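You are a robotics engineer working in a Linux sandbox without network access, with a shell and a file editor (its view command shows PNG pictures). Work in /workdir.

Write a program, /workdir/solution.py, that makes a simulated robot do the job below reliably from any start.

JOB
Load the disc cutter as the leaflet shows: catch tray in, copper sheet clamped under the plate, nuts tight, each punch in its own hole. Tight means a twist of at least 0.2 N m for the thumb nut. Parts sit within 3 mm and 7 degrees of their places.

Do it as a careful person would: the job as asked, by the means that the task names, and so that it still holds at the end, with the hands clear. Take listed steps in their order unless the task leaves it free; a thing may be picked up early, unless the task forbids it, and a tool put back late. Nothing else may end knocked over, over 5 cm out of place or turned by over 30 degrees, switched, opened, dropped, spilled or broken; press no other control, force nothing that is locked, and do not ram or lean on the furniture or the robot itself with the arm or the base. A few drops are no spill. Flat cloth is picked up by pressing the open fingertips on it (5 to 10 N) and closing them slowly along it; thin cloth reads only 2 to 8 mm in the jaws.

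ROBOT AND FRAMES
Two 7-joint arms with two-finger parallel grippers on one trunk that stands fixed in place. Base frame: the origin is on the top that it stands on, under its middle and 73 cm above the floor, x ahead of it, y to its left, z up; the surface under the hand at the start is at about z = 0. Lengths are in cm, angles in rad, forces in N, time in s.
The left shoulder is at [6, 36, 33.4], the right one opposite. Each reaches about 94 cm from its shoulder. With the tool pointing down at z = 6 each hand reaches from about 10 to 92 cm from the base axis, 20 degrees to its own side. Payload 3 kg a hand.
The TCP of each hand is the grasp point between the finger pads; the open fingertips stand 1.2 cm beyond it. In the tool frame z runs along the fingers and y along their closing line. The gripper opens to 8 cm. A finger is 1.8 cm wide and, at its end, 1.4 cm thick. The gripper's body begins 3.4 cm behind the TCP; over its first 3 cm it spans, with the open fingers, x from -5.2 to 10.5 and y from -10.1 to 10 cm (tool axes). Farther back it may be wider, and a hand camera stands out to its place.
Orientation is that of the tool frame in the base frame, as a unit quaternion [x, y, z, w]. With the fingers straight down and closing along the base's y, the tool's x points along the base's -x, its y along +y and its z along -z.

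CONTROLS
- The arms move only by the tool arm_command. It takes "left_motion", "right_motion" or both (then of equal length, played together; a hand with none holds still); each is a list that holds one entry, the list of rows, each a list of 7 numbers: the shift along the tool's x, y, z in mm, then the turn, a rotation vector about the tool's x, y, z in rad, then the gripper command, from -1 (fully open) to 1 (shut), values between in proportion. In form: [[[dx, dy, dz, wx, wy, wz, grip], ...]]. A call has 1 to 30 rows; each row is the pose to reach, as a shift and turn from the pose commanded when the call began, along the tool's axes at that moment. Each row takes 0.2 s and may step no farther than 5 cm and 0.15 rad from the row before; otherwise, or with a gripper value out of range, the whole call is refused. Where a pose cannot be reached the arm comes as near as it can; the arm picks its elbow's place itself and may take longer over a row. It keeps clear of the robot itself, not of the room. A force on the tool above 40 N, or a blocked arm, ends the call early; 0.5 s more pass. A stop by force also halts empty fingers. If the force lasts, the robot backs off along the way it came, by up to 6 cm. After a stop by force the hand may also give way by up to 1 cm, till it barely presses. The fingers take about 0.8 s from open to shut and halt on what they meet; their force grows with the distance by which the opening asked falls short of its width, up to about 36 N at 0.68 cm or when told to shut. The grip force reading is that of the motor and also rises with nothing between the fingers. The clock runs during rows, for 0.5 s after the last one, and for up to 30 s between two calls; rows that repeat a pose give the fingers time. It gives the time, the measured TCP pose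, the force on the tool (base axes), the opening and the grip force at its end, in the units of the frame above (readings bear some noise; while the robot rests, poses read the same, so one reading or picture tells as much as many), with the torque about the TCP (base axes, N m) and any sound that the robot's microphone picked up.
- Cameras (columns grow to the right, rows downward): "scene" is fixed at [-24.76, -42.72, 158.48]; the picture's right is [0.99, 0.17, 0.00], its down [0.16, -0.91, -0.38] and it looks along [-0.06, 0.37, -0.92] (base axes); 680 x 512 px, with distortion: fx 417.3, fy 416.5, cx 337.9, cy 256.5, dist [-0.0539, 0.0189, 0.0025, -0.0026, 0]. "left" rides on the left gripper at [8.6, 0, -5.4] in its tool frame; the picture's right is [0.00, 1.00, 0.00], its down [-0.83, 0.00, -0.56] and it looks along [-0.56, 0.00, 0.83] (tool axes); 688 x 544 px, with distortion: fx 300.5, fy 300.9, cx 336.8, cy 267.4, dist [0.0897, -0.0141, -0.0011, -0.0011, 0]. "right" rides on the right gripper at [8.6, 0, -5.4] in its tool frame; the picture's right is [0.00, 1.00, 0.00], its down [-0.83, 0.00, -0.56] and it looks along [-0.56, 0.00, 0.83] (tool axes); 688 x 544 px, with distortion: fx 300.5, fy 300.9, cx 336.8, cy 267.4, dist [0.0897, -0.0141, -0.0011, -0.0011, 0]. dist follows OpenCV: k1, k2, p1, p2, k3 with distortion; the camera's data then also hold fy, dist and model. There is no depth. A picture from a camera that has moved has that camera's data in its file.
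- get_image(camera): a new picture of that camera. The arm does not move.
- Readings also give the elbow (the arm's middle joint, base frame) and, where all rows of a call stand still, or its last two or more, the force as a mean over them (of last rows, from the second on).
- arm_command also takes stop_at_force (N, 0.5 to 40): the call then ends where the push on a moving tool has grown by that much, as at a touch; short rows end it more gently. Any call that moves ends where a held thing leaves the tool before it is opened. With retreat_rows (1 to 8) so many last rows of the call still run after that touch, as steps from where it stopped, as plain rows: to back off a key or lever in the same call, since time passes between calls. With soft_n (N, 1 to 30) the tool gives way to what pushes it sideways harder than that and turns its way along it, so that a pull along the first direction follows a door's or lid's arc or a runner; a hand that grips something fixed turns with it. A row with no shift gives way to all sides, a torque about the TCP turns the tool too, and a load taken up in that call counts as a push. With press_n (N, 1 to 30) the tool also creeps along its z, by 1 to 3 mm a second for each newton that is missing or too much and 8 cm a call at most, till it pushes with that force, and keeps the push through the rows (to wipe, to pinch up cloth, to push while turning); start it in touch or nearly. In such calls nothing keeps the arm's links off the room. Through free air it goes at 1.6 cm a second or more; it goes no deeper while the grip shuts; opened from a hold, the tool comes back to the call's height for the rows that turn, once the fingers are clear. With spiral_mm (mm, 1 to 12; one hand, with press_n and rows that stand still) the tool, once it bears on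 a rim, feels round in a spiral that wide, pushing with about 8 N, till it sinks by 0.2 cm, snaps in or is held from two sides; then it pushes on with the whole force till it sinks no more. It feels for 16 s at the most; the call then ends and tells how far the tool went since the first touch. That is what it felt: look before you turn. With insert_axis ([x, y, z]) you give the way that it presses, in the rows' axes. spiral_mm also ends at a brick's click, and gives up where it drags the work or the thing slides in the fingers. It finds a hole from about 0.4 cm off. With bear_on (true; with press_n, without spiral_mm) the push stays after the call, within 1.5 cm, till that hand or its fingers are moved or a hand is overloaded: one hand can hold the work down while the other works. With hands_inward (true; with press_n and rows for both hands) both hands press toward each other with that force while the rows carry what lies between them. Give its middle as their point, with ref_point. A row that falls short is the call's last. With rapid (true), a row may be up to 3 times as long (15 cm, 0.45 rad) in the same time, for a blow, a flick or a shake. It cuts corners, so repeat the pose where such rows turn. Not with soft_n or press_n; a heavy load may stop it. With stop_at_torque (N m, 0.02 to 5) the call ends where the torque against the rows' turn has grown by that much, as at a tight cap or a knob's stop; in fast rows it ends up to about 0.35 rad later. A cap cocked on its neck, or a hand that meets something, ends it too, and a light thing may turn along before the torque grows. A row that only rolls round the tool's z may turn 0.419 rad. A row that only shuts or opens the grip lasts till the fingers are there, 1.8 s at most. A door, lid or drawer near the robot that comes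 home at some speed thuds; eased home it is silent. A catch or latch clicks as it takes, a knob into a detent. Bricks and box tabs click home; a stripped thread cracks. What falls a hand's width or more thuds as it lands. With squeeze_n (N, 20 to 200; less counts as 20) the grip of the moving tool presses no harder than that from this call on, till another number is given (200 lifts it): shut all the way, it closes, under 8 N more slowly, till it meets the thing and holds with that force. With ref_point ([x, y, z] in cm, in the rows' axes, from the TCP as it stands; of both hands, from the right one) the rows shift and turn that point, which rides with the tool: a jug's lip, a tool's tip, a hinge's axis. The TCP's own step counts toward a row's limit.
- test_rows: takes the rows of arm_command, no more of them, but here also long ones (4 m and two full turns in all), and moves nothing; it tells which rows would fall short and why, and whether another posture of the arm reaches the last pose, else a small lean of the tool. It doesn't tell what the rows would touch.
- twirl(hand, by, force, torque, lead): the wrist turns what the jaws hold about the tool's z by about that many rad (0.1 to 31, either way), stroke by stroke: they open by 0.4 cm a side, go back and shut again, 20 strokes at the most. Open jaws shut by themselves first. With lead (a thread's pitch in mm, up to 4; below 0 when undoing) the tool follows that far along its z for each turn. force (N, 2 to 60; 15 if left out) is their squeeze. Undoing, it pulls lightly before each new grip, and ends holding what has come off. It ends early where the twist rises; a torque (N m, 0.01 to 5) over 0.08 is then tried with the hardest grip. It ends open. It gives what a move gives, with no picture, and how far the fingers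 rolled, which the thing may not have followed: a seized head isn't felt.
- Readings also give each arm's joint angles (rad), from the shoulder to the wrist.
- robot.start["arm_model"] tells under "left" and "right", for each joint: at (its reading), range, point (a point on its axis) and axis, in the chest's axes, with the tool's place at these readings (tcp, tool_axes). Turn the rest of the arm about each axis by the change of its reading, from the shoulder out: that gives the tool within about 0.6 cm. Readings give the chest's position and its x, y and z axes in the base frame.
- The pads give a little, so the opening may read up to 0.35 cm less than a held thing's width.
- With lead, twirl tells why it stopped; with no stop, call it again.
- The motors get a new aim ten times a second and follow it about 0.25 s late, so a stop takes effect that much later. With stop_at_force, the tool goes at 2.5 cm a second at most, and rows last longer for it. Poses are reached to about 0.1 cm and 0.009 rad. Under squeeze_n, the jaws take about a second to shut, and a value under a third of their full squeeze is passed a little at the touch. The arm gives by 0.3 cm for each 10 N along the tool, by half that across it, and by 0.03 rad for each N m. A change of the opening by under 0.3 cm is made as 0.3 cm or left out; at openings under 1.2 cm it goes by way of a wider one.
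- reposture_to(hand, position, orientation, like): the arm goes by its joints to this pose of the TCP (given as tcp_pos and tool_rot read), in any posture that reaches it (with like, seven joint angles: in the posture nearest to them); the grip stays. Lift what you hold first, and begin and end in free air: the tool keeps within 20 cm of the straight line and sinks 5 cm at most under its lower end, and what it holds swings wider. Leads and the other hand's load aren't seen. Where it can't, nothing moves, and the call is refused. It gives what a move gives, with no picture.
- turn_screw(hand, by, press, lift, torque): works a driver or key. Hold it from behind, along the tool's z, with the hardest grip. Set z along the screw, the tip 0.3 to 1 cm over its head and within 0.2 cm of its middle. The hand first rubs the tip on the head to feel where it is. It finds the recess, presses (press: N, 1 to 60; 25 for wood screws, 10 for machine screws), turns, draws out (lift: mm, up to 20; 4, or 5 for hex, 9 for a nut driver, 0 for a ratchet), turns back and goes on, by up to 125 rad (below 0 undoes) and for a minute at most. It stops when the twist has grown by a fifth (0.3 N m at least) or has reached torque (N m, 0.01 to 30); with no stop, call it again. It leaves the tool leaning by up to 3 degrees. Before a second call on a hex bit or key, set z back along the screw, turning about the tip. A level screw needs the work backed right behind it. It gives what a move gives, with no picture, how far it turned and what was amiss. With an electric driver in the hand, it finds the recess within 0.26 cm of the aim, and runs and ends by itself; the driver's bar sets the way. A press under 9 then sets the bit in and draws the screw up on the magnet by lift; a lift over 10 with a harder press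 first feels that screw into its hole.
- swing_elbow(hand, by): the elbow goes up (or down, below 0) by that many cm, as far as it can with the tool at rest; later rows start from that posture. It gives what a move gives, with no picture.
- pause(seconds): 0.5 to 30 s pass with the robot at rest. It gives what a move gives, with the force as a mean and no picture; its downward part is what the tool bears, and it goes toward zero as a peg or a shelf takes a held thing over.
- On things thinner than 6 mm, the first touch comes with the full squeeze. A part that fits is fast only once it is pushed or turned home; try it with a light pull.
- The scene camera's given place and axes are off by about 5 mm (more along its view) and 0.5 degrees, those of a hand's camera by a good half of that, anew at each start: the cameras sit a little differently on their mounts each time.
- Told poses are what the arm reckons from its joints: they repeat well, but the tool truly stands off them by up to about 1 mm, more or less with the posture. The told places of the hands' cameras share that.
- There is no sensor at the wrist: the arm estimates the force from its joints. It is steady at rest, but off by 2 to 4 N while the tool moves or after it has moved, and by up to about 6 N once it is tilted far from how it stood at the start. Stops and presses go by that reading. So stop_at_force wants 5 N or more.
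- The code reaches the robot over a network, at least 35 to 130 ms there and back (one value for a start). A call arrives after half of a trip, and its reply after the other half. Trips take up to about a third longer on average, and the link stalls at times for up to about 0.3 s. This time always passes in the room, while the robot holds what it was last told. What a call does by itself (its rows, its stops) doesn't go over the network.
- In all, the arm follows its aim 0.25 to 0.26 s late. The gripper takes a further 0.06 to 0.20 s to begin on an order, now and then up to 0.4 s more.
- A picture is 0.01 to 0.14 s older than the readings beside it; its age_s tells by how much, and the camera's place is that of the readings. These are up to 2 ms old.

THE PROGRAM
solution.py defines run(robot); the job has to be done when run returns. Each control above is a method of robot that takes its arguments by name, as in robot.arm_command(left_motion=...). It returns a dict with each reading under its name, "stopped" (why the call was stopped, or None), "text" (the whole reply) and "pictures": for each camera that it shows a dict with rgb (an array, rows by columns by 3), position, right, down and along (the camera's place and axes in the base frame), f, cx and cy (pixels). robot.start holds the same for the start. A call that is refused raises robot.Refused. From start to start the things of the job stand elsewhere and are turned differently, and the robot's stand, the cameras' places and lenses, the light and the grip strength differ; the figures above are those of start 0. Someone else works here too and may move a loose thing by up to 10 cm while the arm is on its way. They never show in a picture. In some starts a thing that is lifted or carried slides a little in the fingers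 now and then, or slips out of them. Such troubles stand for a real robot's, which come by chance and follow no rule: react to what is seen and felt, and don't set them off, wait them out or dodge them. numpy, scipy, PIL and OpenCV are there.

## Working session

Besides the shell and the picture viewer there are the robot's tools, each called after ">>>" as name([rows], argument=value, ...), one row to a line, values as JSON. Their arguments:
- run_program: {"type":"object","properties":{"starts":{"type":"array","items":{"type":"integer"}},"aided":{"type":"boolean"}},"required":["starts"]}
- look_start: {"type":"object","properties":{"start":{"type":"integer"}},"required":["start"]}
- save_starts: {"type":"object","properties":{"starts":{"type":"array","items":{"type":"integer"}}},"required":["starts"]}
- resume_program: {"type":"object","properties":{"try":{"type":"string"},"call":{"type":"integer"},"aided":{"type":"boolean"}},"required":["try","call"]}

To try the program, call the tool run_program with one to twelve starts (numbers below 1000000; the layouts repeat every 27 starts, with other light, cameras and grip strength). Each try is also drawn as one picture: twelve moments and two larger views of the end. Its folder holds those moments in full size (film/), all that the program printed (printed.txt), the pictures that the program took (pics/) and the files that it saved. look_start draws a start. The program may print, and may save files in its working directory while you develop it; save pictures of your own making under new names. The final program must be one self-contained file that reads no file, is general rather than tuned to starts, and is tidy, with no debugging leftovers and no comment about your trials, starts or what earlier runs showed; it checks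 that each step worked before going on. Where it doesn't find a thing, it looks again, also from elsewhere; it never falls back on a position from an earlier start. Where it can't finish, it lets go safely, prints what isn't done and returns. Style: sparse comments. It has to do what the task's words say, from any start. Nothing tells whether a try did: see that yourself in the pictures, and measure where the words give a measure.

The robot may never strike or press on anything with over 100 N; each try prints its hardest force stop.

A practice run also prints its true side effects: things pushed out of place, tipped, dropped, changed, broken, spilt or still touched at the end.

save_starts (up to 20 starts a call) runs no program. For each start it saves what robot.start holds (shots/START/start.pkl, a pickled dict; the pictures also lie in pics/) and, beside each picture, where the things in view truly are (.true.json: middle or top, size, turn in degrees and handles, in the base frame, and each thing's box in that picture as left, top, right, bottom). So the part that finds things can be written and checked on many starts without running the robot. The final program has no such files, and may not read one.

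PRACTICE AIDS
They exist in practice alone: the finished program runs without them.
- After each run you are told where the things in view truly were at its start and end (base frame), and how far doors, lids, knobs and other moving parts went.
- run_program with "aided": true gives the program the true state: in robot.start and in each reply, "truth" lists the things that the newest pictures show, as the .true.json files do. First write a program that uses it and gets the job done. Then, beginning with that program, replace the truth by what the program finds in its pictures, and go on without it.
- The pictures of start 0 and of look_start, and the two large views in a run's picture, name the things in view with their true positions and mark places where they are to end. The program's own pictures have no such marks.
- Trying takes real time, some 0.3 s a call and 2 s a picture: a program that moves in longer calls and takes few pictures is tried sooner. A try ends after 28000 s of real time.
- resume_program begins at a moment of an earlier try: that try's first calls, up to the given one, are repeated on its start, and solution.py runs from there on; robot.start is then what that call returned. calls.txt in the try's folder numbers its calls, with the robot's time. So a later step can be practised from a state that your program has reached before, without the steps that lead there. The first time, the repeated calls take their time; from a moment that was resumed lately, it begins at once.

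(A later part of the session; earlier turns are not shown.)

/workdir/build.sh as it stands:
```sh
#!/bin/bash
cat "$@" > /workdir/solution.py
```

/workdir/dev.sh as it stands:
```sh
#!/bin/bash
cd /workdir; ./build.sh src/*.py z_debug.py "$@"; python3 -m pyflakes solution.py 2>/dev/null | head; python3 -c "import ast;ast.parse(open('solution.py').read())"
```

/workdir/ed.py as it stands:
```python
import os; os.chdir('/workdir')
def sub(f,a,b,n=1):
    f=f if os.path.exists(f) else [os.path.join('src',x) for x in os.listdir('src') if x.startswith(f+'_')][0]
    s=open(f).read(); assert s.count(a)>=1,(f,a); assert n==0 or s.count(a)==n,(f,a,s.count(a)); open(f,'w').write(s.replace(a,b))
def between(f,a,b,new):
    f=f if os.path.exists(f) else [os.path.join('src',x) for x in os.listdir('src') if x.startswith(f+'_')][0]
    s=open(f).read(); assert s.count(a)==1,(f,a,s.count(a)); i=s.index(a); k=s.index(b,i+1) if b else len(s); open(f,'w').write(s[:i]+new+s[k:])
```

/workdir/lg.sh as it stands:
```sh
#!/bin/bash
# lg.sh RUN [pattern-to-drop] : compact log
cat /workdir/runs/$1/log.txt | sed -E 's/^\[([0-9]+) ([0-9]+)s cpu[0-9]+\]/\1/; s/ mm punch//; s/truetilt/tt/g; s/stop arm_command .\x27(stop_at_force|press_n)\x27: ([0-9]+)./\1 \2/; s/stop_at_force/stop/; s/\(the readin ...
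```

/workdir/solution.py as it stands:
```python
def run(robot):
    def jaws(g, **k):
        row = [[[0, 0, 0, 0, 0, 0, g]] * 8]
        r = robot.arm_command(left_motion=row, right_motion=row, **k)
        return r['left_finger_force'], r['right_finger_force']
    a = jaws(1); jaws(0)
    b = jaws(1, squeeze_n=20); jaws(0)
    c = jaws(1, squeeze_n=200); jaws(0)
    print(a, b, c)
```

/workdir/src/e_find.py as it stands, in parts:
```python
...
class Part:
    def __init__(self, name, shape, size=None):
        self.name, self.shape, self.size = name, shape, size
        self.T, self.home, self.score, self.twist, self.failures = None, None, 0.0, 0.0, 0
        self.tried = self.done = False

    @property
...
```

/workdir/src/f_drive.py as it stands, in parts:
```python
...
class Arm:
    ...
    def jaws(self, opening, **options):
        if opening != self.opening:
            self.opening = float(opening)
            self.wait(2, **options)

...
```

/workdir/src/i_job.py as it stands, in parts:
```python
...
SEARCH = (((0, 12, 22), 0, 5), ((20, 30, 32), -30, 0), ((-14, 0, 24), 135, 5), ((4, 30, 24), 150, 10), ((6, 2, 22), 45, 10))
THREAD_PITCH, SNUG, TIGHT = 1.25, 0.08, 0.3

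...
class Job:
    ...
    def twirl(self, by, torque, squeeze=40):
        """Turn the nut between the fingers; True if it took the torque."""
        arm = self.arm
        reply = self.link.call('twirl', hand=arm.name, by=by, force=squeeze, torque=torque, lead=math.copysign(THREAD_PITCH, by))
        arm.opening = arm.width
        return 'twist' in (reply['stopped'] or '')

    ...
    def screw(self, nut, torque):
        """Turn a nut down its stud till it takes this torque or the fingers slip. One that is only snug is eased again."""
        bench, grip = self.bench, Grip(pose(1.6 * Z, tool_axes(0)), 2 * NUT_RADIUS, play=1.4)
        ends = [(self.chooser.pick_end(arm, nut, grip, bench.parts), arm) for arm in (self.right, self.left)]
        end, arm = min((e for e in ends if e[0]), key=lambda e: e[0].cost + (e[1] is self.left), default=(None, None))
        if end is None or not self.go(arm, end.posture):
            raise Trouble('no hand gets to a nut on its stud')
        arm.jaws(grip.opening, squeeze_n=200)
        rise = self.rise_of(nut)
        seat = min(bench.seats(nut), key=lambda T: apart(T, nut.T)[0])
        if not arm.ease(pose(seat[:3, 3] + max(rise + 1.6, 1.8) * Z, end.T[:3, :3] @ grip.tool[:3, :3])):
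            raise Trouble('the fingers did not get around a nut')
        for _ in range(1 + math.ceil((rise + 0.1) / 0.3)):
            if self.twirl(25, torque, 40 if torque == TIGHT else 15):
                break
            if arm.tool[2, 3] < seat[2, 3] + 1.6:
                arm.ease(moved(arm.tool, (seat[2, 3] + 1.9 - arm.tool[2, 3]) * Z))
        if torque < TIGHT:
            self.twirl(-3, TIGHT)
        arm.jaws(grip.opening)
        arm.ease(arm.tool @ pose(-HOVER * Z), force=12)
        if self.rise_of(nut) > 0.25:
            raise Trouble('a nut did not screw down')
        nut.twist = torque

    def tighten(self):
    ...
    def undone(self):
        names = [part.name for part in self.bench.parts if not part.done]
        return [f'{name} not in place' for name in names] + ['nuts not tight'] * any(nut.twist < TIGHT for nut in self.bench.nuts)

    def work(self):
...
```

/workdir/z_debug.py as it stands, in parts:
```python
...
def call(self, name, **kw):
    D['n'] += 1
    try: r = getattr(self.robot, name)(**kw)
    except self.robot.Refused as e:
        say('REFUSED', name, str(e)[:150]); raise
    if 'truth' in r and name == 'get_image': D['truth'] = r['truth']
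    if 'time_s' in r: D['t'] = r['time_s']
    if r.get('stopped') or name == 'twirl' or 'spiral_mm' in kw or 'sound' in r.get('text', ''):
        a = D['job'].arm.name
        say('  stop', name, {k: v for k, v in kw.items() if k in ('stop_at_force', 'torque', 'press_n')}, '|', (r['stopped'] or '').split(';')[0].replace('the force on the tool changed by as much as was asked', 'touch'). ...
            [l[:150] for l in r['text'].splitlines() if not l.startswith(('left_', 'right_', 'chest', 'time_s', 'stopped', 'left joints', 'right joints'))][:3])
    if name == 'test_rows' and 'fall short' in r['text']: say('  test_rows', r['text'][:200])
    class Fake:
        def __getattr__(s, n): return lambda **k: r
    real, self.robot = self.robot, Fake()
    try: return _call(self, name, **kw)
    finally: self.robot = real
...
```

```bash
cd /workdir && cat > /tmp/e.py <<'EOF'
from ed import *
sub('i', "THREAD_PITCH, SNUG, TIGHT = 1.25, 0.08, 0.3", "THREAD_PITCH, SNUG, ENOUGH, TIGHT = 1.25, 0.08, 0.22, 0.3")
sub('i', """            if self.twirl(25, torque, 40 if torque == TIGHT else 15):
                break
""", """            felt = self.twirl(25, torque, 40 if torque == TIGHT else 15)
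            if felt:
                break
""")
sub('i', """            self.twirl(-3, TIGHT)
        arm.jaws(grip.opening)""", """            self.twirl(-3, TIGHT)
        elif not felt:
            # A weak grip slips first: ease the nut, feel it take the least that will do, then turn till the grip slips again.
            self.twirl(-2, TIGHT)
            felt = self.twirl(8, ENOUGH)
            self.twirl(3, TIGHT)
        arm.jaws(grip.opening)""")
sub('i', "        nut.twist = torque\n", "        nut.twist, nut.felt = torque, felt\n")
sub('i', """['nuts not tight'] * any(nut.twist < TIGHT for nut in self.bench.nuts)""", """['nuts not felt to be tight'] * loose""")
sub('i', """        names = [part.name for part in self.bench.parts if not part.done]
""", """        names = [part.name for part in self.bench.parts if not part.done]
        loose = any(nut.twist < TIGHT or not nut.felt for nut in self.bench.nuts)
""")
sub('e', "self.tried = self.done = False\n", "self.tried = self.done = self.felt = False\n")
sub('z_debug.py', "'w', r[a + '_width'],\n", "'w', r[a + '_width'], 'f', r[a + '_finger_force'],\n")
EOF
python3 /tmp/e.py 2>&1 || PYTHONPATH=. python3 /tmp/e.py; ./dev.sh; cat src/h_moves.py
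```

```text
# ---------------------------------------------------------------- choosing grips and moves

class Grip:
    """The tool's pose in a part's frame.

    The open jaws may come to another pose, the approach, and draw the part over as they shut. A grip that is
    askew serves only to set the part down again. With a relay, the other hand takes the part over by that grip.
    """

    def __init__(self, tool, width, cost=0.0, play=1.6, approach=None, squeeze=40, askew=False, relay=None):
        self.tool, self.width, self.cost, self.opening = tool, width, cost, min(width + play, 8)
        self.approach = tool if approach is None else approach
        self.squeeze, self.askew, self.relay = squeeze, askew, relay


def tool_at(point, yaw, lean, back=0.0, shift=0.0):
    return pose(point, tool_axes(yaw, lean)) @ pose((shift, 0, -back))


def lowest(lean):
    """The least height of the TCP over a surface."""
    return FINGERTIP * math.cos(math.radians(lean)) + 0.9 * abs(math.sin(math.radians(lean))) + 0.22


def tray_grips():
    by_tab = [Grip(tool_at((TAB_X, 0, lowest(lean) + rise), yaw, lean), 1.6, abs(lean) / 20 + 2 * rise + yaw / 600)
              for yaw in (0, 180) for lean in (0, 15, -15, 30, -30) for rise in (0, 0.5)]
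    return by_tab + [Grip(tool_at((0, y, lowest(0) + rise), yaw, 0), 6.6, 3 + 2 * rise, squeeze=20)
                     for y in (2.5, -2.5) for yaw in (90, -90) for rise in (0, 0.5)]


def sheet_grips():
    return [Grip(tool_at((0, y, lowest(lean) - 1.1 + rise), 90, lean), 5.4, abs(y) / 5 + abs(lean) / 15 + 3 * rise, squeeze=20)
            for y in (0, 2, -2, 4, -4) for lean in (0, 15, -15) for rise in (0, 0.35, 0.6)]


def plate_grips():
    """The plate is heavy, and would swing down in a grip far from its middle."""
    holds = [(0, 0)] + [(side * y, -side * lean) for side in (1, -1) for y, lean in ((1.2, 0), (1.2, 20), (2.4, 20))]
    sideways = [(0, 1.4)] + [(side * aside, 0.6 + 2 * aside) for side in (1, -1) for aside in (0.2, 0.45, 0.8, 1.2)]
    grips = []
    for (y, lean), yaw, rise, (aside, play), roll in itertools.product(holds, (90, -90), (0.03, 0.35), sideways, (0, 7, -7, 13, -13)):
        if not (roll and lean):
            tool = tool_at((0, y, lowest(lean) + rise - abs(roll) / 50), yaw, lean * yaw / 90)
            approach = pose(PLATE.middle, turn(Y, roll)) @ pose(aside * X - PLATE.middle) @ tool
            cost = abs(y) + abs(lean) / 12 + 2 * rise + 0.3 * (aside != 0) + abs(aside) + (roll != 0) + abs(roll) / 10
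            grips.append(Grip(tool, 4.2, cost, play + abs(roll) / 80, approach, askew=roll != 0))
    return grips


def nut_grips():
    return [Grip(tool_at((0, 0, 1.0), 0, lean, back, shift), 2 * NUT_RADIUS, abs(lean) / 20 + 3 * (back - 0.42) + 2 * abs(shift), play)
            for lean in (0, 15, -15, 30, -30, 45, -45, 60, 70)
            for back, shift, play in ((0.42, 0, 1.6), (0.7, 0, 1.0), (0.6, 0.45, 1.0), (0.6, -0.45, 1.0))]


def top_grips(size, yaw=0):
    return [Grip(tool_at((0, 0, z), yaw, lean), size, abs(lean) / 15 + 2 * (z - 4.3), play)
            for lean in (0, 15, -15, 30, -30) for z, play in ((4.3, 1.6), (4.8, 1.0))]


def relay_for(size, tool):
    """The grip by which the other hand can take a punch that is held at this pose, or None."""
    giver = [solid.placed(tool) for solid in BODY_BLOCKS] + finger_solids(tool, size) + finger_solids(tool, size + 1.4)
    yaw = math.degrees(math.atan2(-tool[0, 1], tool[1, 1]))
    for grip in sorted(top_grips(size, yaw) + top_grips(size, yaw + 180), key=lambda grip: grip.cost):
        if gap(apply(grip.tool, np.concatenate([hand_points(grip.opening), finger_points(size)])), giver) > 0.55:
            return grip
    return None


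def punch_grips(size):
    grips = top_grips(size)
    for lean, z in itertools.product((-90, 90, -75, 75, -105, 105, -120), (1.45, 2.0, 1.0, 2.8, 3.7)):
        tool = tool_at((0, 0, z), 0, lean, max(0.1, lowest(90 - abs(lean)) - size / 2))
        cost, relay = 3 + abs(abs(lean) - 90) / 30 + abs(z - 1.8) / 2, relay_for(size, tool)
        grips.append(Grip(tool, size, cost, 1.2))
        if relay:
            grips.append(Grip(tool, size, cost + relay.cost, 1.2, relay=relay))
    return grips


@functools.cache
def grips_for(part):
    """The ways to hold a part, the safest first."""
    makers = {TRAY: tray_grips, SHEET: sheet_grips, PLATE: plate_grips, NUT: nut_grips}
    grips = punch_grips(part.size) if part.size else makers[part.shape]()
    grips = [grip for grip in grips if gap(apply(grip.approach, hand_points(grip.opening)), part.shape.blocks) > 0.1]
    return sorted(grips, key=lambda grip: grip.cost)


def likenesses(part, T, step=15):
    """The poses in which the part would lie just as it does at T."""
    if part.shape is NUT or part.size:
        if tilt_of(T) > 2:
            T = T @ pose(axes=turn(Z, math.degrees(math.atan2(T[2, 1], T[2, 0]))))
        turns = np.arange(0, 360, step) if abs(T[2, 2]) > 0.9 else (0, 180, 15, -15, 165, 195)
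    else:
        turns = (0, 180) if part.shape is SHEET else (0,)
    return [T @ pose(axes=turn(Z, angle)) for angle in turns]


def run_in(part, goal, final):
    """The part's poses on its way from above down to the goal."""
    if final and part.shape is TRAY:
        return [goal @ pose((x, 0, z)) for x, z in [(-TRAY_RUN, z) for z in (HOVER, 4, 2, 0.1)] + [(-3, 0.1), (0, 0.1)]]
    return [moved(goal, z * Z) for z in (HOVER, 4, 2, 0)]


class End:
    """One end of a move: the part's pose there, the posture above it, and the parts that are in the way."""

    def __init__(self, T, posture, cost, blockers, swept):
        self.T, self.posture, self.cost, self.blockers, self.swept = T, posture, cost, blockers, swept


class Move:
    def __init__(self, part, arm, grip, pick, place, goals, final):
        self.part, self.arm, self.grip, self.pick, self.place, self.goals, self.final = part, arm, grip, pick, place, goals, final
        self.cost = grip.cost + pick.cost + place.cost
        self.blockers = place.blockers + pick.blockers


class Chooser:
    """Decides which hand takes which part where, and by which grip."""

    def __init__(self, bench, arms):
        self.bench, self.arms, self.barred = bench, arms, []

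    def loose(self, part):
        return [other for other in self.bench.parts if other is not part and other.T is not None and not other.done]

    def planner(self, arm, part):
        """One that knows only what can't be moved out of the way."""
        return Planner(arm, arm.other, REST, self.bench, [part] + self.loose(part))

    def way_out(self, part, T):
        """The part's poses as it is taken from its place."""
        inside = inverse(self.bench.cutter.T) @ T
        if part.shape is TRAY and -TRAY_RUN < inside[0, 3] < 1 and abs(inside[1, 3]) < 1 and inside[2, 3] < 2:
            T = moved(T, -(TRAY_RUN + inside[0, 3]) * self.bench.cutter.T[:3, 0])
            return [moved(T, z * Z) for z in (0.05, 2, 4, HOVER)]
        return [moved(T, z * Z) for z in (0.8, 2, 4, HOVER)]

    def best_end(self, arm, part, grip, poses, paths, widths, margin, costs, fixed):
        """The cheapest of the tool's paths, one for each pose; it carries the part where the width is None."""
        loose, planner = self.loose(part), self.planner(arm, part)
        widths, carries = [grip.width if w is None else w for w in widths], [w is None for w in widths]
        paths, deepest = np.array(paths), len(widths) // 2
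        alive = np.flatnonzero(paths[:, deepest, 2, 2] < -0.15)
        costs = costs + 3 * ramp(np.linalg.norm(paths[:, deepest, :2, 3] - arm.chain.shoulder[:2], axis=1), 60, 85)
        for tool in (tool for hand, tool in self.barred if hand is arm):
            alive = [i for i in alive if not all(np.less(apart(paths[i, 0], tool), (2, 12)))]
            costs += 1.5 * (np.linalg.norm(paths[:, 0, :3, 3] - tool[:3, 3], axis=1) < 6)
        alive, room = np.array(alive, int), np.full(len(paths), 7.0)
        for k in sorted(range(len(widths)), key=lambda k: abs(k - deepest)):
            room[alive] = np.minimum(room[alive], planner.hand_room(paths[alive, k], widths[k]))
            alive = alive[room[alive] > 0]
            if not len(alive):
                return None
        paths, room = paths[alive], room[alive]
        load = carried(paths[:, carries] @ inverse(grip.tool), part.shape.points).reshape(len(paths), -1, 3)
        blocked = np.zeros((len(paths), len(loose)), bool)
        for i, other in enumerate(loose):
            if gap(paths[:, deepest, :3, 3], other.solids(), 12.0) < 2:
                beside = np.min([room_beside(paths[:, k], w, other.solids()) for k, w in enumerate(widths)], 0) - 0.1
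                blocked[:, i] = (beside < 0) | (gap(load, other.solids()) < margin)
                room = np.where(blocked[:, i], room, np.minimum(room, beside))
        cost = 3 * ramp(room, 1.0, 0) ** 2 + 5 * blocked.sum(1) + costs[alive]
        usable = ~blocked[:, [other in fixed for other in loose]].any(1)
        order = [i for i in np.argsort(cost) if usable[i]]
        for batch in (order[:30], order[30:150]):
            if batch:
                postures, worth = planner.postures(paths[batch][:, sorted({0, deepest - 1, deepest, len(widths) - 1})])
                total = np.where(worth > 0, cost[batch] + 1.5 * (1 - worth) + 0.1 * np.abs(postures[:, 6] - arm.chain.middle[6]), np.inf)
                if np.isfinite(total.min()):
                    i = batch[total.argmin()]
                    swept = np.concatenate([carried(paths[i], hand_points(grip.opening)[::3]).reshape(-1, 3), load[i]])
                    blockers = [other for other, hit in zip(loose, blocked[i]) if hit]
                    return End(poses[alive[i]], postures[total.argmin()], total.min(), blockers, swept)
        return None

    def pick_end(self, arm, part, grip, fixed):
        poses = likenesses(part, part.T)
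        paths = [[T @ grip.approach @ pose(-back * Z) for back in (HOVER, 4.5, 3, 1.5, 0)]
                 + [lifted @ grip.approach for lifted in self.way_out(part, T)] for T in poses]
        return self.best_end(arm, part, grip, poses, paths, [grip.opening] * 5 + [None] * 4, -0.3, 0, fixed)

    def place_end(self, arm, part, grip, goals, final, fixed):
        rated = [(T, cost) for goal, cost in goals for T in likenesses(part, goal, 15 if final else 30)]
        if not rated:
            return None
        if not (final or part.size or part.shape is SHEET):
            drop = np.clip(0.2 - apply(grip.tool, finger_points(grip.width))[:, 2].min(), 0, 0.8)
            rated = [(moved(T, drop * Z), cost) for T, cost in rated]
        paths = [[step @ grip.tool for step in run_in(part, T, final)] for T, _ in rated]
        paths = [path + [path[-1] @ pose(-back * Z) for back in (0, 2.5, HOVER)] for path in paths]
        widths = [None] * (len(paths[0]) - 3) + [min(grip.width + 1.0, 8)] * 3
        poses, costs = map(np.array, zip(*rated))
        if final and part.size:
            seated = [solid for other in self.bench.punches if other.done for solid in other.solids()]
            costs = costs + [2 * hidden(T[None, :3, 3] + 2 * Z, apply(T @ grip.tool, CAMERA) + 2 * Z, seated)[0] for T in poses]
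        return self.best_end(arm, part, grip, poses, paths, widths, 0.6, costs, fixed)

    def fitting(self, part, grips):
        """Those of the grips for which a hand has room where the part lies."""
        poses, planner = np.array(likenesses(part, part.T)), self.planner(self.arms[0], part)
        size = max(1, 60 // len(poses))
        for batch in (grips[i:i + size] for i in range(0, len(grips), size)):
            tools = np.concatenate([poses @ grip.approach for grip in batch])
            room = planner.hand_room(tools, np.repeat([grip.opening for grip in batch], len(poses)))
            yield from itertools.compress(batch, ((room > 0) & (tools[:, 2, 2] < -0.15)).reshape(len(batch), -1).any(1))

    def best_move(self, part, goals, final, fixed):
        @functools.cache
        def place_end(arm, grip):
            return self.place_end(arm, part, grip, goals, final, fixed if final else self.bench.parts)

        if not goals or final and part.shape is PLATE and tilt_of(part.T) > 3:
            return None
        best = None
        for grip in self.fitting(part, [grip for grip in grips_for(part) if not (final and grip.askew)]):
            if best and best.cost < grip.cost + 1.0 + 0.6 * (best.cost - best.grip.cost):
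                break
            for arm in self.arms:
                pick = self.pick_end(arm, part, grip, fixed)
                if pick and (best is None or grip.cost + pick.cost < best.cost - 0.2):
                    place = place_end(arm.other, grip.relay) if grip.relay else place_end(arm, grip)
                    move = place and Move(part, arm, grip, pick, place, goals, final)
                    if move and (best is None or move.cost < best.cost):
                        best = move if not grip.relay or self.meeting(arm, part, grip, grip.relay) else best
        return best

    def meeting(self, giver, part, grip, relay):
        """Postures of both arms for passing a part in the air, or None."""
        poses = np.array([pose((x, 0, 27), turn(Z, yaw) @ turn(X, giver.side * tilt)) for yaw in (0, 25, -25, 50, -50, 75, -75)
                          for tilt in (45, 25, 65) for x in (36, 30)])
        side = -unit(grip.tool[:3, 2] * [1, 1, 0])
        poses = poses @ pose(axes=turn(Z, giver.side * 90 - math.degrees(math.atan2(side[1], side[0]))))
        giving = np.stack([poses @ grip.tool, poses @ grip.tool @ pose(-HOVER * Z)], 1)
        taking = np.stack([poses @ relay.tool @ pose(-HOVER * Z), poses @ relay.tool], 1)
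        first_, worth = self.planner(giver, part).postures(giving)
        worth = np.minimum(worth, self.planner(giver.other, part).postures(taking)[1])
        for i in np.argsort(-worth.round(1), kind='stable')[:(worth > 0).sum()]:
            second, free = Planner(giver.other, giver, first_[i], self.bench, [part]).postures(taking[i:i + 1])
            if free[0] > 0:
                return first_[i], second[0]
        return None

    def flat_places(self, part, attitudes):
        """Free places on the board and the bench top, each as its cost and the part's pose."""
        bench = self.bench
        taken = bench.things(part) + bench.room() + bench.trunk + bench.supports()[2:]
        if not bench.tray.done and part is not bench.tray:
            taken.append(Solid(bench.cutter.T, (-13, -7, 0), (0, 7, 9)))
        grid = np.stack(np.meshgrid(np.arange(-23, 30, 1.5), np.arange(-36, 41, 1.5), 0), -1).reshape(-1, 3)
        grid = apply(bench.board, grid) * [1, 1, 0]
        reach = np.linalg.norm(grid[:, None] - [arm.chain.shoulder * [1, 1, 0] for arm in self.arms], axis=2)
        awkward = np.maximum(np.abs(reach - 48) - 12, 0).min(1) / 4 + np.linalg.norm(grid - bench.cutter.T[:3, 3], axis=1) / 40
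        for axes in attitudes:
            T = pose(axes=bench.board[:3, :3] @ axes) @ pose(-part.shape.middle)
            T = moved(T, -apply(T, part.shape.points)[:, 2].min() * Z)
            points = apply(T, part.shape.points)
            points = points[::max(1, len(points) // 50)]
            wider = (points + 0.9 * unit(points * [1, 1, 0])) * [1, 1, 0]
            board = BOARD.solids(bench.board)[0].distance(grid[:, None] + wider + 0.4 * Z)
            ground = np.where(board.max(1) < 0, BOARD_TOP, np.where(board.min(1) > 0, 0, np.nan))
            flat = np.flatnonzero(np.isfinite(ground))
            places = grid[flat] + ground[flat, None] * Z
            room = gap(places[:, None] + points, taken)
            for i in np.flatnonzero(room > 1.5):
                yield awkward[flat[i]] + 3 * ramp(room[i], 7, 1.5), moved(T, places[i])

    def spots(self, part, lying=False, needed=NOTHING, count=12):
        """Places to set the part down, clear of the needed room, with their costs."""
        if part.shape is SHEET:
            return [] if part.home is None else [(part.home, 0)]
        attitudes = headings(90, axes=turn(Y, 90)) if lying else [np.eye(3)] if part.size or part.shape is NUT else headings(90)
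        found = list(self.flat_places(part, attitudes))
        if part.shape is PLATE:
            found += [(0, self.bench.board @ pose(BATTEN_TOP, axes)) for axes in headings(180)]
        kept = []
        for cost, T in sorted(found, key=first):
            fresh = all(apart(T, other)[0] > 4 or apart(T, other)[1] > 20 for other, _ in kept)
            if fresh and np.linalg.norm(T[:2, 3] - part.T[:2, 3]) + apart(T, part.T)[1] / 10 > 2 and gap(needed, part.shape.solids(T)) > 1.5:
                kept.append((T, cost))
                if len(kept) == count:
                    break
        return kept

    def springboards(self, part, spots, fixed):
        """The first few spots from which the part can go to its seat, with the cost of that added."""
        origin, good = part.T, []
        for T, cost in spots:
            part.T = T
            move = self.best_move(part, self.seats(part), True, fixed)
            good += [(T, cost + move.cost)] if move else []
            if len(good) == 5:
                break
        part.T = origin
        return good

    def aside(self, part, final, fixed, needed):
        """A move that sets the part down elsewhere: upright, or a punch lying where it is easier to take."""
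        for lying in (False, True)[:1 + bool(part.size and tilt_of(part.T) > 45)]:
            spots = self.spots(part, lying, needed, 24 if lying else 12)
            move = self.best_move(part, spots, False, fixed)
            if move and (final or lying):
                move = self.best_move(part, self.springboards(part, spots, fixed), False, fixed)
            if move:
                return move
        return None

    def seats(self, part):
        rise = (STUD_TOP - NUT_DROP - PLATE_TOP) * (part.shape is NUT)
        return [(moved(T, rise * Z), 0) for T in self.bench.seats(part)]

    def next_move(self, part, final=True, fixed=(), needed=NOTHING):
        """What to do now to get the part to its seat, or out of the way; None if nothing helps."""
        fixed = list(fixed)
        while True:
            move = final and self.best_move(part, self.seats(part), True, fixed) or self.aside(part, final, fixed, needed)
            if not move or not move.blockers:
                return move
            swept = np.concatenate([needed, move.pick.swept, move.place.swept])
            clearing = self.next_move(move.blockers[0], False, fixed + [part], swept)
            if clearing:
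                return clearing
            fixed.append(move.blockers[0])
```

>>> run_program(starts=[109,110,111,112,114,116], aided=true)

```text
start 109: the program ran to its end; ended at 2388 s after 1186 calls; force stops 0; side effects: none; picture: runs/030_start109/film.png
truly, at the start (base frame, cm): catch tray middle [25.4, -16.1, 1.8], turned -85.0 degrees; copper sheet middle [29.0, 29.1, 2.2], turned -90.0 degrees; guide plate middle [44.1, 9.1, 2.3], turned -90.0 degrees; ten millimetre punch middle [43.6, 29.1, 3.5], turned -90.0 degrees; twelve millimetre punch middle [43.6, -6.3, 3.5], turned -90.0 degrees; fourteen millimetre punch middle [37.4, -18.2, 3.5], turned 99.0 degrees; sixteen millimetre punch middle [20.8, 26.2, 0.8], turned 87.0 degrees; nineteen millimetre punch middle [26.6, 4.6, 3.5], turned 40.0 degrees; twenty-two millimetre punch middle [19.9, 33.2, 1.1], turned -89.0 degrees; thumb nut middle [60.2, 38.5, 0.8], turned -65.0 degrees; leaflet middle [61.3, 8.6, 13.3], turned -93.0 degrees; disc cutter base middle [33.6, 9.1, 4.5], turned -90.0 degrees; green work board middle [35.6, 9.1, 1.2], turned -90.0 degrees; blue cloth middle [45.1, -36.8, 1.6], its own corners [[49.8, -46.9, 0.5], [44.6, -37.2, 0.1], [36.0, -25.8, 0.1], [51.8, -38.8, 0.1]], 26% lying open
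truly, at the end (base frame, cm): catch tray middle [32.2, 9.0, 2.2], turned -90.0 degrees; copper sheet middle [33.5, 9.2, 5.2], turned -90.0 degrees; guide plate middle [33.6, 9.0, 5.8], turned -90.0 degrees; ten millimetre punch middle [40.8, 13.6, 1.4], turned 173.0 degrees; twelve millimetre punch middle [33.6, 13.1, 7.8], turned -75.0 degrees; fourteen millimetre punch middle [33.6, 11.1, 7.8], turned 114.0 degrees; sixteen millimetre punch middle [33.6, 8.9, 7.8], turned 147.0 degrees; nineteen millimetre punch middle [33.6, 6.5, 7.8], turned 40.0 degrees; twenty-two millimetre punch middle [33.6, 3.7, 7.8], turned 16.0 degrees; thumb nut middle [33.5, 0.5, 7.2], turned 173.0 degrees; thumb nut middle [33.6, 17.7, 7.2], turned 178.0 degrees
Trouble: the 10 mm punch does not show in the fingers.
Trouble: the 16 mm punch could not be set down where it should go.
Trouble: the 14 mm punch has shifted.
Trouble: the 14 mm punch has shifted.
Trouble: the 10 mm punch cannot be taken.
Trouble: a part slipped out of the fingers.
Trouble: the 14 mm punch has shifted.
Trouble: the 10 mm punch cannot be taken.
Trouble: the 10 mm punch cannot be taken.
Trouble: the 10 mm punch cannot be taken.
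Trouble: the 10 mm punch cannot be taken.
Not done: 10 mm punch not in place.
1186 calls 294 pictures 2387.9 s, cpu 173

start 110: the program ran to its end; ended at 1871 s after 894 calls; force stops 0; side effects: none; picture: runs/030_start110/film.png
truly, at the start (base frame, cm): catch tray middle [23.6, -19.2, 1.8], turned -33.0 degrees; copper sheet middle [29.0, 29.1, 2.2], turned -90.0 degrees; guide plate middle [44.0, 7.5, 2.3], turned 97.0 degrees; ten millimetre punch middle [43.6, 29.1, 3.5], turned -90.0 degrees; twelve millimetre punch middle [43.6, -6.3, 3.5], turned -90.0 degrees; fourteen millimetre punch middle [40.9, -14.8, 3.5], turned -109.0 degrees; sixteen millimetre punch middle [38.9, 26.4, 3.5], turned -138.0 degrees; nineteen millimetre punch middle [36.4, -12.8, 3.5], turned -61.0 degrees; twenty-two millimetre punch middle [59.7, 31.8, 2.6], turned -50.0 degrees; thumb nut middle [53.0, 39.0, 0.8], turned 87.0 degrees; thumb nut middle [26.2, 5.8, 1.7], turned 160.0 degrees; leaflet middle [60.2, 7.5, 13.3], turned -92.0 degrees; blue cloth middle [45.1, -36.8, 1.6], its own corners [[49.8, -46.9, 0.5], [44.6, -37.2, 0.1], [36.0, -25.8, 0.1], [51.8, -38.8, 0.1]], 26% lying open; disc cutter base middle [33.6, 9.1, 4.5], turned -90.0 degrees; green work board middle [35.6, 9.1, 1.2], turned -90.0 degrees
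truly, at the end (base frame, cm): catch tray middle [32.2, 9.1, 2.2], turned -90.0 degrees; copper sheet middle [33.6, 9.1, 5.2], turned -90.0 degrees; guide plate middle [33.5, 9.1, 5.8], turned -90.0 degrees; ten millimetre punch middle [13.5, -24.1, 0.5], turned 65.0 degrees; twelve millimetre punch middle [33.5, 13.3, 7.8], turned -120.0 degrees; fourteen millimetre punch middle [33.5, 11.2, 7.8], turned -108.0 degrees; sixteen millimetre punch middle [33.5, 9.0, 7.8], turned -169.0 degrees; nineteen millimetre punch middle [33.5, 6.6, 7.8], turned -49.0 degrees; twenty-two millimetre punch middle [33.5, 3.8, 7.8], turned -14.0 degrees; thumb nut middle [33.5, 0.5, 7.2], turned -29.0 degrees; thumb nut middle [33.6, 17.7, 7.2], turned 124.0 degrees
Trouble: the thumb nut is not where it was.
Trouble: the 10 mm punch could not be set down where it should go.
Trouble: the 10 mm punch cannot be taken.
Trouble: the 10 mm punch cannot be taken.
Trouble: the 10 mm punch cannot be taken.
Trouble: the 10 mm punch cannot be taken.
Trouble: the 10 mm punch cannot be taken.
Not done: 10 mm punch not in place.
894 calls 212 pictures 1870.7 s, cpu 125

start 111: the program ran to its end; ended at 1115 s after 460 calls; force stops 0; side effects: none; picture: runs/030_start111/film.png
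truly, at the start (base frame, cm): catch tray middle [22.0, -19.0, 1.6], turned 84.0 degrees; copper sheet middle [29.0, 24.1, 2.2], turned -90.0 degrees; guide plate middle [44.1, 4.1, 2.3], turned -90.0 degrees; ten millimetre punch middle [43.6, 24.1, 3.5], turned -90.0 degrees; twelve millimetre punch middle [43.6, -11.3, 3.5], turned -90.0 degrees; fourteen millimetre punch middle [23.7, -0.7, 3.5], turned 76.0 degrees; sixteen millimetre punch middle [53.3, 25.4, 2.6], turned -131.0 degrees; nineteen millimetre punch middle [37.5, -14.7, 3.5], turned -101.0 degrees; twenty-two millimetre punch middle [40.1, 36.5, 2.6], turned 143.0 degrees; thumb nut middle [17.1, 11.7, 0.8], turned 137.0 degrees; thumb nut middle [16.0, 6.6, 0.8], turned -102.0 degrees; leaflet middle [61.0, 1.3, 13.3], turned -88.0 degrees; disc cutter base middle [33.6, 4.1, 4.5], turned -90.0 degrees; green work board middle [35.6, 4.1, 1.2], turned -90.0 degrees
truly, at the end (base frame, cm): catch tray middle [32.1, 4.3, 2.2], turned -90.0 degrees; copper sheet middle [33.6, 4.1, 5.2], turned -90.0 degrees; guide plate middle [33.6, 4.1, 5.8], turned -90.0 degrees; ten millimetre punch middle [33.7, 10.0, 7.8], turned -120.0 degrees; twelve millimetre punch middle [33.7, 8.2, 7.8], turned -90.0 degrees; fourteen millimetre punch middle [33.7, 6.2, 7.8], turned 47.0 degrees; sixteen millimetre punch middle [33.6, 4.0, 7.8], turned -130.0 degrees; nineteen millimetre punch middle [33.6, 1.5, 7.8], turned -88.0 degrees; twenty-two millimetre punch middle [33.6, -1.2, 7.8], turned -67.0 degrees; thumb nut middle [33.6, -4.5, 7.2], turned 83.0 degrees; thumb nut middle [33.6, 12.7, 7.2], turned -155.0 degrees
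The disc cutter is loaded.
460 calls 100 pictures 1114.8 s, cpu 62

start 112: the program ran to its end; ended at 1626 s after 785 calls; force stops 0; side effects: none; picture: runs/030_start112/film.png
truly, at the start (base frame, cm): catch tray middle [29.0, -15.5, 1.8], turned -18.0 degrees; copper sheet middle [24.0, 24.1, 2.2], turned -90.0 degrees; guide plate middle [39.1, 4.1, 2.3], turned -90.0 degrees; ten millimetre punch middle [38.6, 24.1, 3.5], turned -90.0 degrees; twelve millimetre punch middle [38.6, -11.3, 3.5], turned -90.0 degrees; sixteen millimetre punch middle [45.2, 24.9, 0.8], turned 90.0 degrees; nineteen millimetre punch middle [19.4, -4.7, 3.5], turned -152.0 degrees; twenty-two millimetre punch middle [45.6, 29.2, 1.1], turned 97.0 degrees; thumb nut middle [32.5, 30.9, 1.7], turned -109.0 degrees; thumb nut middle [45.3, 35.8, 0.8], turned -84.0 degrees; leaflet middle [57.6, 7.1, 13.3], turned -92.0 degrees; green work board middle [30.6, 4.1, 1.2], turned -90.0 degrees; disc cutter base middle [28.6, 4.1, 4.5], turned -90.0 degrees
truly, at the end (base frame, cm): catch tray middle [27.1, 4.2, 2.2], turned -90.0 degrees; copper sheet middle [28.6, 4.1, 5.2], turned -90.0 degrees; guide plate middle [28.6, 4.1, 5.8], turned -90.0 degrees; ten millimetre punch middle [28.7, 10.0, 7.8], turned -135.0 degrees; twelve millimetre punch middle [28.6, 8.2, 7.8], turned -90.0 degrees; fourteen millimetre punch middle [28.6, 6.2, 7.8], turned -34.0 degrees; sixteen millimetre punch middle [28.6, 4.0, 7.8], turned -168.0 degrees; nineteen millimetre punch middle [28.6, 1.6, 7.8], turned -178.0 degrees; twenty-two millimetre punch middle [28.6, -1.2, 7.8], turned 179.0 degrees; thumb nut middle [28.6, 12.7, 7.2], turned -100.0 degrees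; thumb nut middle [28.5, -4.5, 7.2], turned 167.0 degrees
Trouble: a part slipped out of the fingers.
Trouble: a part slipped out of the fingers.
Trouble: the 19 mm punch could not be set down where it should go.
The disc cutter is loaded.
785 calls 183 pictures 1626.4 s, cpu 128

start 114: the program ran to its end; ended at 1679 s after 808 calls; force stops 0; side effects: none; picture: runs/030_start114/film.png
truly, at the start (base frame, cm): catch tray middle [35.3, -9.7, 1.8], turned -91.0 degrees; copper sheet middle [29.0, 29.1, 2.2], turned -90.0 degrees; guide plate middle [44.1, 9.1, 2.3], turned -90.0 degrees; twelve millimetre punch middle [43.6, -6.3, 3.5], turned -90.0 degrees; sixteen millimetre punch middle [21.0, 26.3, 0.8], turned -91.0 degrees; nineteen millimetre punch middle [17.6, -7.5, 2.6], turned -161.0 degrees; twenty-two millimetre punch middle [52.7, 38.8, 2.6], turned 47.0 degrees; thumb nut middle [25.7, 12.9, 1.7], turned -134.0 degrees; thumb nut middle [20.4, 2.4, 0.8], turned -177.0 degrees; leaflet middle [60.0, 11.2, 13.3], turned -90.0 degrees; disc cutter base middle [33.6, 9.1, 4.5], turned -90.0 degrees; green work board middle [35.6, 9.1, 1.2], turned -90.0 degrees
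truly, at the end (base frame, cm): catch tray middle [32.2, 9.1, 2.2], turned -90.0 degrees; copper sheet middle [33.6, 9.0, 5.2], turned -91.0 degrees; guide plate middle [33.6, 9.0, 5.8], turned -90.0 degrees; ten millimetre punch middle [33.7, 14.9, 7.8], turned -120.0 degrees; twelve millimetre punch middle [33.7, 13.1, 7.8], turned -91.0 degrees; fourteen millimetre punch middle [33.6, 11.1, 7.8], turned 31.0 degrees; sixteen millimetre punch middle [33.6, 8.9, 7.8], turned -60.0 degrees; nineteen millimetre punch middle [33.6, 6.5, 7.8], turned -103.0 degrees; twenty-two millimetre punch middle [33.6, 3.7, 7.8], turned -30.0 degrees; thumb nut middle [33.5, 0.4, 7.2], turned 93.0 degrees; thumb nut middle [33.6, 17.6, 7.2], turned -80.0 degrees
Trouble: a part slipped out of the fingers.
Trouble: a part slipped out of the fingers.
Trouble: a part slipped out of the fingers.
The disc cutter is loaded.
808 calls 186 pictures 1678.5 s, cpu 140

start 116: the program ran to its end; ended at 893 s after 265 calls; force stops 0; side effects: none; picture: runs/030_start116/film.png
truly, at the start (base frame, cm): catch tray middle [22.1, -21.4, 1.8], turned 58.0 degrees; copper sheet middle [24.0, 24.1, 2.2], turned -90.0 degrees; guide plate middle [39.1, 4.1, 2.3], turned -90.0 degrees; ten millimetre punch middle [38.6, 24.1, 3.5], turned -90.0 degrees; twelve millimetre punch middle [38.6, -11.3, 3.5], turned -90.0 degrees; fourteen millimetre punch middle [20.4, -7.8, 3.5], turned 38.0 degrees; sixteen millimetre punch middle [46.2, 33.2, 2.6], turned -107.0 degrees; nineteen millimetre punch middle [33.3, -9.6, 3.5], turned -34.0 degrees; twenty-two millimetre punch middle [11.5, 8.2, 2.6], turned 44.0 degrees; thumb nut middle [34.4, 31.1, 1.7], turned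 51.0 degrees; thumb nut middle [9.9, 20.6, 0.8], turned -25.0 degrees; leaflet middle [56.9, 2.7, 13.3], turned -92.0 degrees; disc cutter base middle [28.6, 4.1, 4.5], turned -90.0 degrees; green work board middle [30.6, 4.1, 1.2], turned -90.0 degrees; blue cloth middle [40.1, -41.9, 1.6], its own corners [[44.8, -51.9, 0.5], [39.6, -42.2, 0.1], [31.0, -30.8, 0.1], [46.8, -43.8, 0.1]], 26% lying open
truly, at the end (base frame, cm): catch tray middle [27.2, 4.1, 2.2], turned -90.0 degrees; copper sheet middle [28.6, 4.1, 5.2], turned -90.0 degrees; guide plate middle [28.6, 4.1, 5.8], turned -90.0 degrees; ten millimetre punch middle [38.6, 24.1, 3.5], turned -90.0 degrees; twelve millimetre punch middle [38.6, -11.3, 3.5], turned -90.0 degrees; fourteen millimetre punch middle [20.4, -7.8, 3.5], turned 38.0 degrees; sixteen millimetre punch middle [46.2, 33.2, 2.6], turned -107.0 degrees; nineteen millimetre punch middle [33.3, -9.6, 3.5], turned -34.0 degrees; twenty-two millimetre punch middle [11.5, 8.2, 2.6], turned 44.0 degrees; thumb nut middle [28.6, -4.5, 7.2], turned 156.0 degrees; thumb nut middle [28.6, 12.7, 7.2], turned -129.0 degrees; disc cutter base middle [28.6, 4.1, 4.5], turned -90.0 degrees; green work board middle [30.6, 4.1, 1.2], turned -90.0 degrees; leaflet middle [56.9, 2.7, 13.3], turned -92.0 degrees
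Trouble: no hand gets to a nut on its stud.
Trouble: the right arm found no way back.
Trouble: the right arm found no way back.
Trouble: the right arm found no way back.
Trouble: the right arm found no way back.
Trouble: the right arm found no way back.
While leaving: the right arm found no way back.
Not done: 10 mm punch not in place, 12 mm punch not in place, 14 mm punch not in place, 16 mm punch not in place, 19 mm punch not in place, 22 mm punch not in place, nuts not felt to be tight.
265 calls 55 pictures 892.8 s, cpu 59
```

```bash
cd /workdir && ./lg.sh 030_start116 | tail -n 42; cat src/g_plan.py
```

```text
263   NO WAY right [2.25,0.87,-1.11,2.17,1.12,0.89,2.07] [0.97,-0.11,0.3,2.29,0.01,1.04,-0.32]
263   NO WAY right [2.25,0.87,-1.11,2.17,1.12,0.89,2.07] [0.94,0.01,0.3,2.16,-0.03,1.06,-0.32]
263   NO WAY right [2.25,0.87,-1.11,2.17,1.12,0.89,2.07] [0.7,0.11,0.3,2.49,-0.06,0.55,1.04]
263   NO WAY right [2.25,0.87,-1.11,2.17,1.12,0.89,2.07] [0.71,0.03,0.3,2.48,-0.02,0.63,1.01]
263   NO WAY right [2.25,0.87,-1.11,2.17,1.12,0.89,2.07] [0.69,0.14,0.3,2.33,-0.07,0.67,1.02]
263   NO WAY right [2.25,0.87,-1.11,2.17,1.12,0.89,2.07] [0.75,0.05,0.3,2.57,-0.03,0.53,-0.51]
263   NO WAY right [2.25,0.87,-1.11,2.17,1.12,0.89,2.07] [0.75,-0.03,0.3,2.56,0.02,0.62,-0.55]
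263   NO WAY right [2.25,0.87,-1.11,2.17,1.12,0.89,2.07] [0.73,0.08,0.3,2.42,-0.04,0.65,-0.53]
263   NO WAY right [2.25,0.87,-1.11,2.17,1.12,0.89,2.07] [0.82,0.03,0.3,2.58,-0.02,0.53,-2.02]
263   NO WAY right [2.25,0.87,-1.11,2.17,1.12,0.89,2.07] [0.82,-0.05,0.3,2.57,0.02,0.61,-2.05]
263   NO WAY right [2.25,0.87,-1.11,2.17,1.12,0.89,2.07] [0.79,0.06,0.3,2.44,-0.03,0.64,-2.04]
263   NO WAY right [2.25,0.87,-1.11,2.17,1.12,0.89,2.07] [0.45,-0.25,-0.4,1.6,-0.1,2.1,-0.5]
263   NO WAY right [2.25,0.87,-1.11,2.17,1.12,0.89,2.07] [0.45,-0.25,-0.4,1.6,-0.1,2.1,-0.5]
263 TROUBLE the right arm found no way back
264   NO WAY right [2.25,0.87,-1.11,2.17,1.12,0.89,2.07] [0.1,-0.62,0.3,2.68,0.28,1.41,0.21]
264   NO WAY right [2.25,0.87,-1.11,2.17,1.12,0.89,2.07] [0.08,-0.66,0.3,2.62,0.28,1.5,0.21]
264   NO WAY right [2.25,0.87,-1.11,2.17,1.12,0.89,2.07] [0.13,-0.51,0.3,2.52,0.27,1.45,0.28]
264   NO WAY right [2.25,0.87,-1.11,2.17,1.12,0.89,2.07] [0.06,-0.36,0.3,2.5,0.17,1.13,0.24]
264   NO WAY right [2.25,0.87,-1.11,2.17,1.12,0.89,2.07] [0.05,-0.39,0.3,2.45,0.17,1.21,0.24]
264   NO WAY right [2.25,0.87,-1.11,2.17,1.12,0.89,2.07] [0.09,-0.27,0.3,2.33,0.14,1.2,0.3]
264   NO WAY right [2.25,0.87,-1.11,2.17,1.12,0.89,2.07] [0.86,-0.67,0.3,2.79,-0.0,0.9,-2.04]
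264   NO WAY right [2.25,0.87,-1.11,2.17,1.12,0.89,2.07] [0.85,-0.71,0.3,2.74,0.01,0.99,-2.07]
264   NO WAY right [2.25,0.87,-1.11,2.17,1.12,0.89,2.07] [0.81,-0.56,0.3,2.63,-0.03,0.94,-2.07]
264   NO WAY right [2.25,0.87,-1.11,2.17,1.12,0.89,2.07] [0.98,-0.07,0.3,2.33,-0.01,0.96,-0.31]
264   NO WAY right [2.25,0.87,-1.11,2.17,1.12,0.89,2.07] [0.97,-0.11,0.3,2.29,0.01,1.04,-0.32]
264   NO WAY right [2.25,0.87,-1.11,2.17,1.12,0.89,2.07] [0.94,0.01,0.3,2.16,-0.03,1.06,-0.32]
264   NO WAY right [2.25,0.87,-1.11,2.17,1.12,0.89,2.07] [0.7,0.11,0.3,2.49,-0.06,0.55,1.04]
264   NO WAY right [2.25,0.87,-1.11,2.17,1.12,0.89,2.07] [0.71,0.03,0.3,2.48,-0.02,0.63,1.01]
264   NO WAY right [2.25,0.87,-1.11,2.17,1.12,0.89,2.07] [0.69,0.14,0.3,2.33,-0.07,0.67,1.02]
264   NO WAY right [2.25,0.87,-1.11,2.17,1.12,0.89,2.07] [0.75,0.05,0.3,2.57,-0.03,0.53,-0.51]
264   NO WAY right [2.25,0.87,-1.11,2.17,1.12,0.89,2.07] [0.75,-0.03,0.3,2.56,0.02,0.62,-0.55]
264   NO WAY right [2.25,0.87,-1.11,2.17,1.12,0.89,2.07] [0.73,0.08,0.3,2.42,-0.04,0.65,-0.53]
264   NO WAY right [2.25,0.87,-1.11,2.17,1.12,0.89,2.07] [0.82,0.03,0.3,2.58,-0.02,0.53,-2.02]
264   NO WAY right [2.25,0.87,-1.11,2.17,1.12,0.89,2.07] [0.82,-0.05,0.3,2.57,0.02,0.61,-2.05]
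264   NO WAY right [2.25,0.87,-1.11,2.17,1.12,0.89,2.07] [0.79,0.06,0.3,2.44,-0.03,0.64,-2.04]
264   NO WAY right [2.25,0.87,-1.11,2.17,1.12,0.89,2.07] [0.45,-0.25,-0.4,1.6,-0.1,2.1,-0.5]
264   NO WAY right [2.25,0.87,-1.11,2.17,1.12,0.89,2.07] [0.45,-0.25,-0.4,1.6,-0.1,2.1,-0.5]
264 TROUBLE the right arm found no way back
265   NO WAY right [2.25,0.87,-1.11,2.17,1.12,0.89,2.07] [0.45,-0.25,-0.4,1.6,-0.1,2.1,-0.5]
265   NO WAY right [2.25,0.87,-1.11,2.17,1.12,0.89,2.07] [0.45,-0.25,-0.4,1.6,-0.1,2.1,-0.5]
265 TROUBLE the right arm found no way back
265 END


# ---------------------------------------------------------------- ways for an arm

REST = np.array([0.45, -0.25, -0.4, 1.6, -0.1, 2.1, -0.5])
TWISTS = (0.3, 0.0, 0.7, 1.1, -0.4)


def trunk_of(arms):
    """The pole between the arms, and their feet."""
    solids = [rod(pose(), 5, 0, 7.5), rod(pose((-4, 0, 0)), 3, 0, 110)]
    for arm in arms:
        T = pose(arm.chain.shoulder * [1, 1, 0])
        solids += [rod(T, 8, 0, 28), Solid(T, (-16, -9.5, 0), (3.5, 9.5, 5))]
    return solids


def room_beside(tools, width, solids):
    """Room between the hand at these poses and the solids, beyond what must be kept."""
    return np.minimum(gap(carried(tools, HAND_BODY), solids, most=2) - 0.3,
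                      gap(carried(tools, finger_points(width)), solids, most=2) - 0.12)


class Planner:
    """Finds postures and ways for one arm among the solids on the bench, with the other arm standing still."""

    def __init__(self, arm, other, other_joints, bench, without=()):
        self.arm, self.chain = arm, arm.chain
        self.room, self.things, self.supports = bench.room(), bench.things(*without), bench.supports()
        self.trunk = bench.trunk[:2] + [foot.grown(1.4) for foot in bench.trunk[2:]]
        tool, centres = other.chain.spheres(other_joints[None])
        _, points, axes = other.chain.forward(other_joints[None])
        self.other = [rod(pose(c), r - 0.8, 0.8 - r, r - 0.8) for c, r in zip(centres[0], Chain.RADII)]
        self.other += [Solid(tool[0], (-5.3, -10.4, -12), (11.3, 10.4, FINGERTIP)),
                       rod(pose(points[0, 1], swing_onto(Z, axes[0, 1])), 7, -12, 12)]

    def link_room(self, q):
        _, centres = self.chain.spheres(q)
        return np.minimum.reduce([gap(centres, self.room, Chain.RADII) - 2.0,
                                  gap(centres, self.things + self.supports, Chain.RADII) - 0.5,
                                  gap(centres[:, 4:], self.trunk + self.other, Chain.RADII[4:]) - 1.2,
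                                  gap(centres[:, :4], self.trunk[:2] + self.other, Chain.RADII[:4]) - 2.0])

    def hand_room(self, tools, width):
        """Room around the hand, beyond what must be kept; negative where it would touch."""
        body, fingers = carried(tools, HAND_BODY), carried(tools, finger_points(width))
        room = np.minimum.reduce([room_beside(tools, width, self.things), gap(body, self.supports + self.room, most=2) - 0.3,
                                  gap(fingers, self.room + self.trunk, most=2) - 0.4,
                                  gap(body[:, ::2], self.trunk + self.other, most=2) - 0.3])
        floor = gap(fingers, self.supports, most=0.2) - 0.1
        return np.where(floor < 0, np.minimum(room, floor), room)

    def postures(self, paths):
        """For paths (n, k, 4, 4) of tool poses, the best posture at each first pose and its worth (< 0: none)."""
        count = len(paths)
        best, worth = np.zeros((count, 7)), np.full(count, -1.0)
        for twist in TWISTS:
            todo = np.flatnonzero(worth < 0.8)
            if not len(todo):
                break
            start, room = self.chain.solve(paths[todo, 0], self.chain.guess(paths[todo, 0], twist), True)
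            q, value = start, np.ones(len(todo))
            for k in range(paths.shape[1]):
                if k:
                    q, room = self.chain.solve(paths[todo, k], q, rounds=5)
                value = np.minimum.reduce([value, (room - 0.07) / 0.3, self.link_room(q) / 2.5])
            better = value > worth[todo] + 0.05 * (worth[todo] > 0)
            best[todo[better]], worth[todo[better]] = start[better], value[better]
        return best, worth

    def leg_is_clear(self, a, b):
        """Whether the straight way between two postures keeps its distance, or at least that of its ends."""
        q = np.linspace(a, b, max(5, math.ceil(np.abs(b - a).max() / 0.05)))
        links = self.link_room(q)
        if links.min() < min(-0.3, links[0] - 0.1):
            return False
        tools = self.chain.forward(q)[0]
        points = carried(tools, np.concatenate([hand_points(self.arm.width)[::2], self.arm.load]))
        away = np.linalg.norm(tools[:, None, :3, 3] - tools[[0, -1], :3, 3], axis=2)
        for solids, kept in ((self.things + self.supports + self.room, 2.0), (self.trunk + self.other, 1.5)):
            room = gap(points, solids)
            if (room < np.minimum((np.minimum(room[[0, -1]], 1.0) - 0.1 + 0.2 * away).min(1), kept)).any():
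                return False
        return points[..., 2].min() > -0.5

    def stopovers(self, q):
        """Postures above the given one, and toward the open middle of the bench."""
        tool = self.chain.forward(q[None])[0][0]
        outward = unit((tool[:3, 3] - self.chain.shoulder) * [1, 1, 0])
        inward = unit(np.array([30, 0, 0]) - tool[:3, 3] * [1, 1, 0])
        shifts = [6 * Z, 12 * Z, 8 * Z + 7 * inward, 8 * Z + 6 * outward, 20 * Z + 8 * inward, 10 * Z + 16 * inward]
        found, room = self.chain.solve(np.array([moved(tool, s) for s in shifts]), np.tile(q, (len(shifts), 1)))
        return list(found[room > 0.06])

    def hubs(self, *ends):
        """Postures in free air, with the wrist rolled as at the ends."""
        side = self.arm.side
        places = ((34, 4, 26), (40, 22, 36), (26, -6, 24), (36, -12, 36), (44, 38, 42))
        tools = np.array([pose((x, side * y, z), tool_axes(-side * 70)) for x, y, z in places])
        found, room = self.chain.solve(tools, self.chain.guess(tools, 0.3), True)
        return [np.r_[q[:6], end[6]] for q in found[room > 0] for end in ends]

    def way(self, goal, refused):
        """The shortest clear way to a posture as a list of postures, or None."""
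        start = self.arm.joints
        nodes = np.array([start, goal, *self.stopovers(start), *self.stopovers(goal), *self.hubs(start, goal)])
        length = np.abs(nodes[:, None] - nodes).max(2) + 0.6
        for leg in refused:
            length[np.ix_(*(np.abs(nodes - q).max(1) < 0.1 for q in leg))] = 0
        clear = set()
        while True:
            before, path = dijkstra(length, indices=0, return_predecessors=True)[1], [1]
            if before[1] < 0:
                return None
            while path[0]:
                path.insert(0, before[path[0]])
            for leg in zip(path, path[1:]):
                if leg not in clear and not self.leg_is_clear(*nodes[list(leg)]):
                    length[leg] = 0
                    break
                clear.add(leg)
            else:
                return nodes[path[1:]]

    def travel(self, goal):
        """Take the arm to a posture; False if there is no way."""
        refused = []
        while len(refused) < 5:
            way = self.way(goal, refused)
            if way is None:
                break
            for q in way:
                here = self.arm.joints
                if np.abs(q - here).max() > 0.01 and not self.arm.swing(q):
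                    refused.append((here, q))
                    break
            else:
                return True
        return False

    def lookouts(self, tools):
        """Postures for those of the tool poses that can be reached with room to spare."""
        tools = np.array(tools)
        postures, worth = self.postures(tools[:, None])
        return list(postures[(worth > 0) & (self.hand_room(tools, 8) > 0.8)])
```

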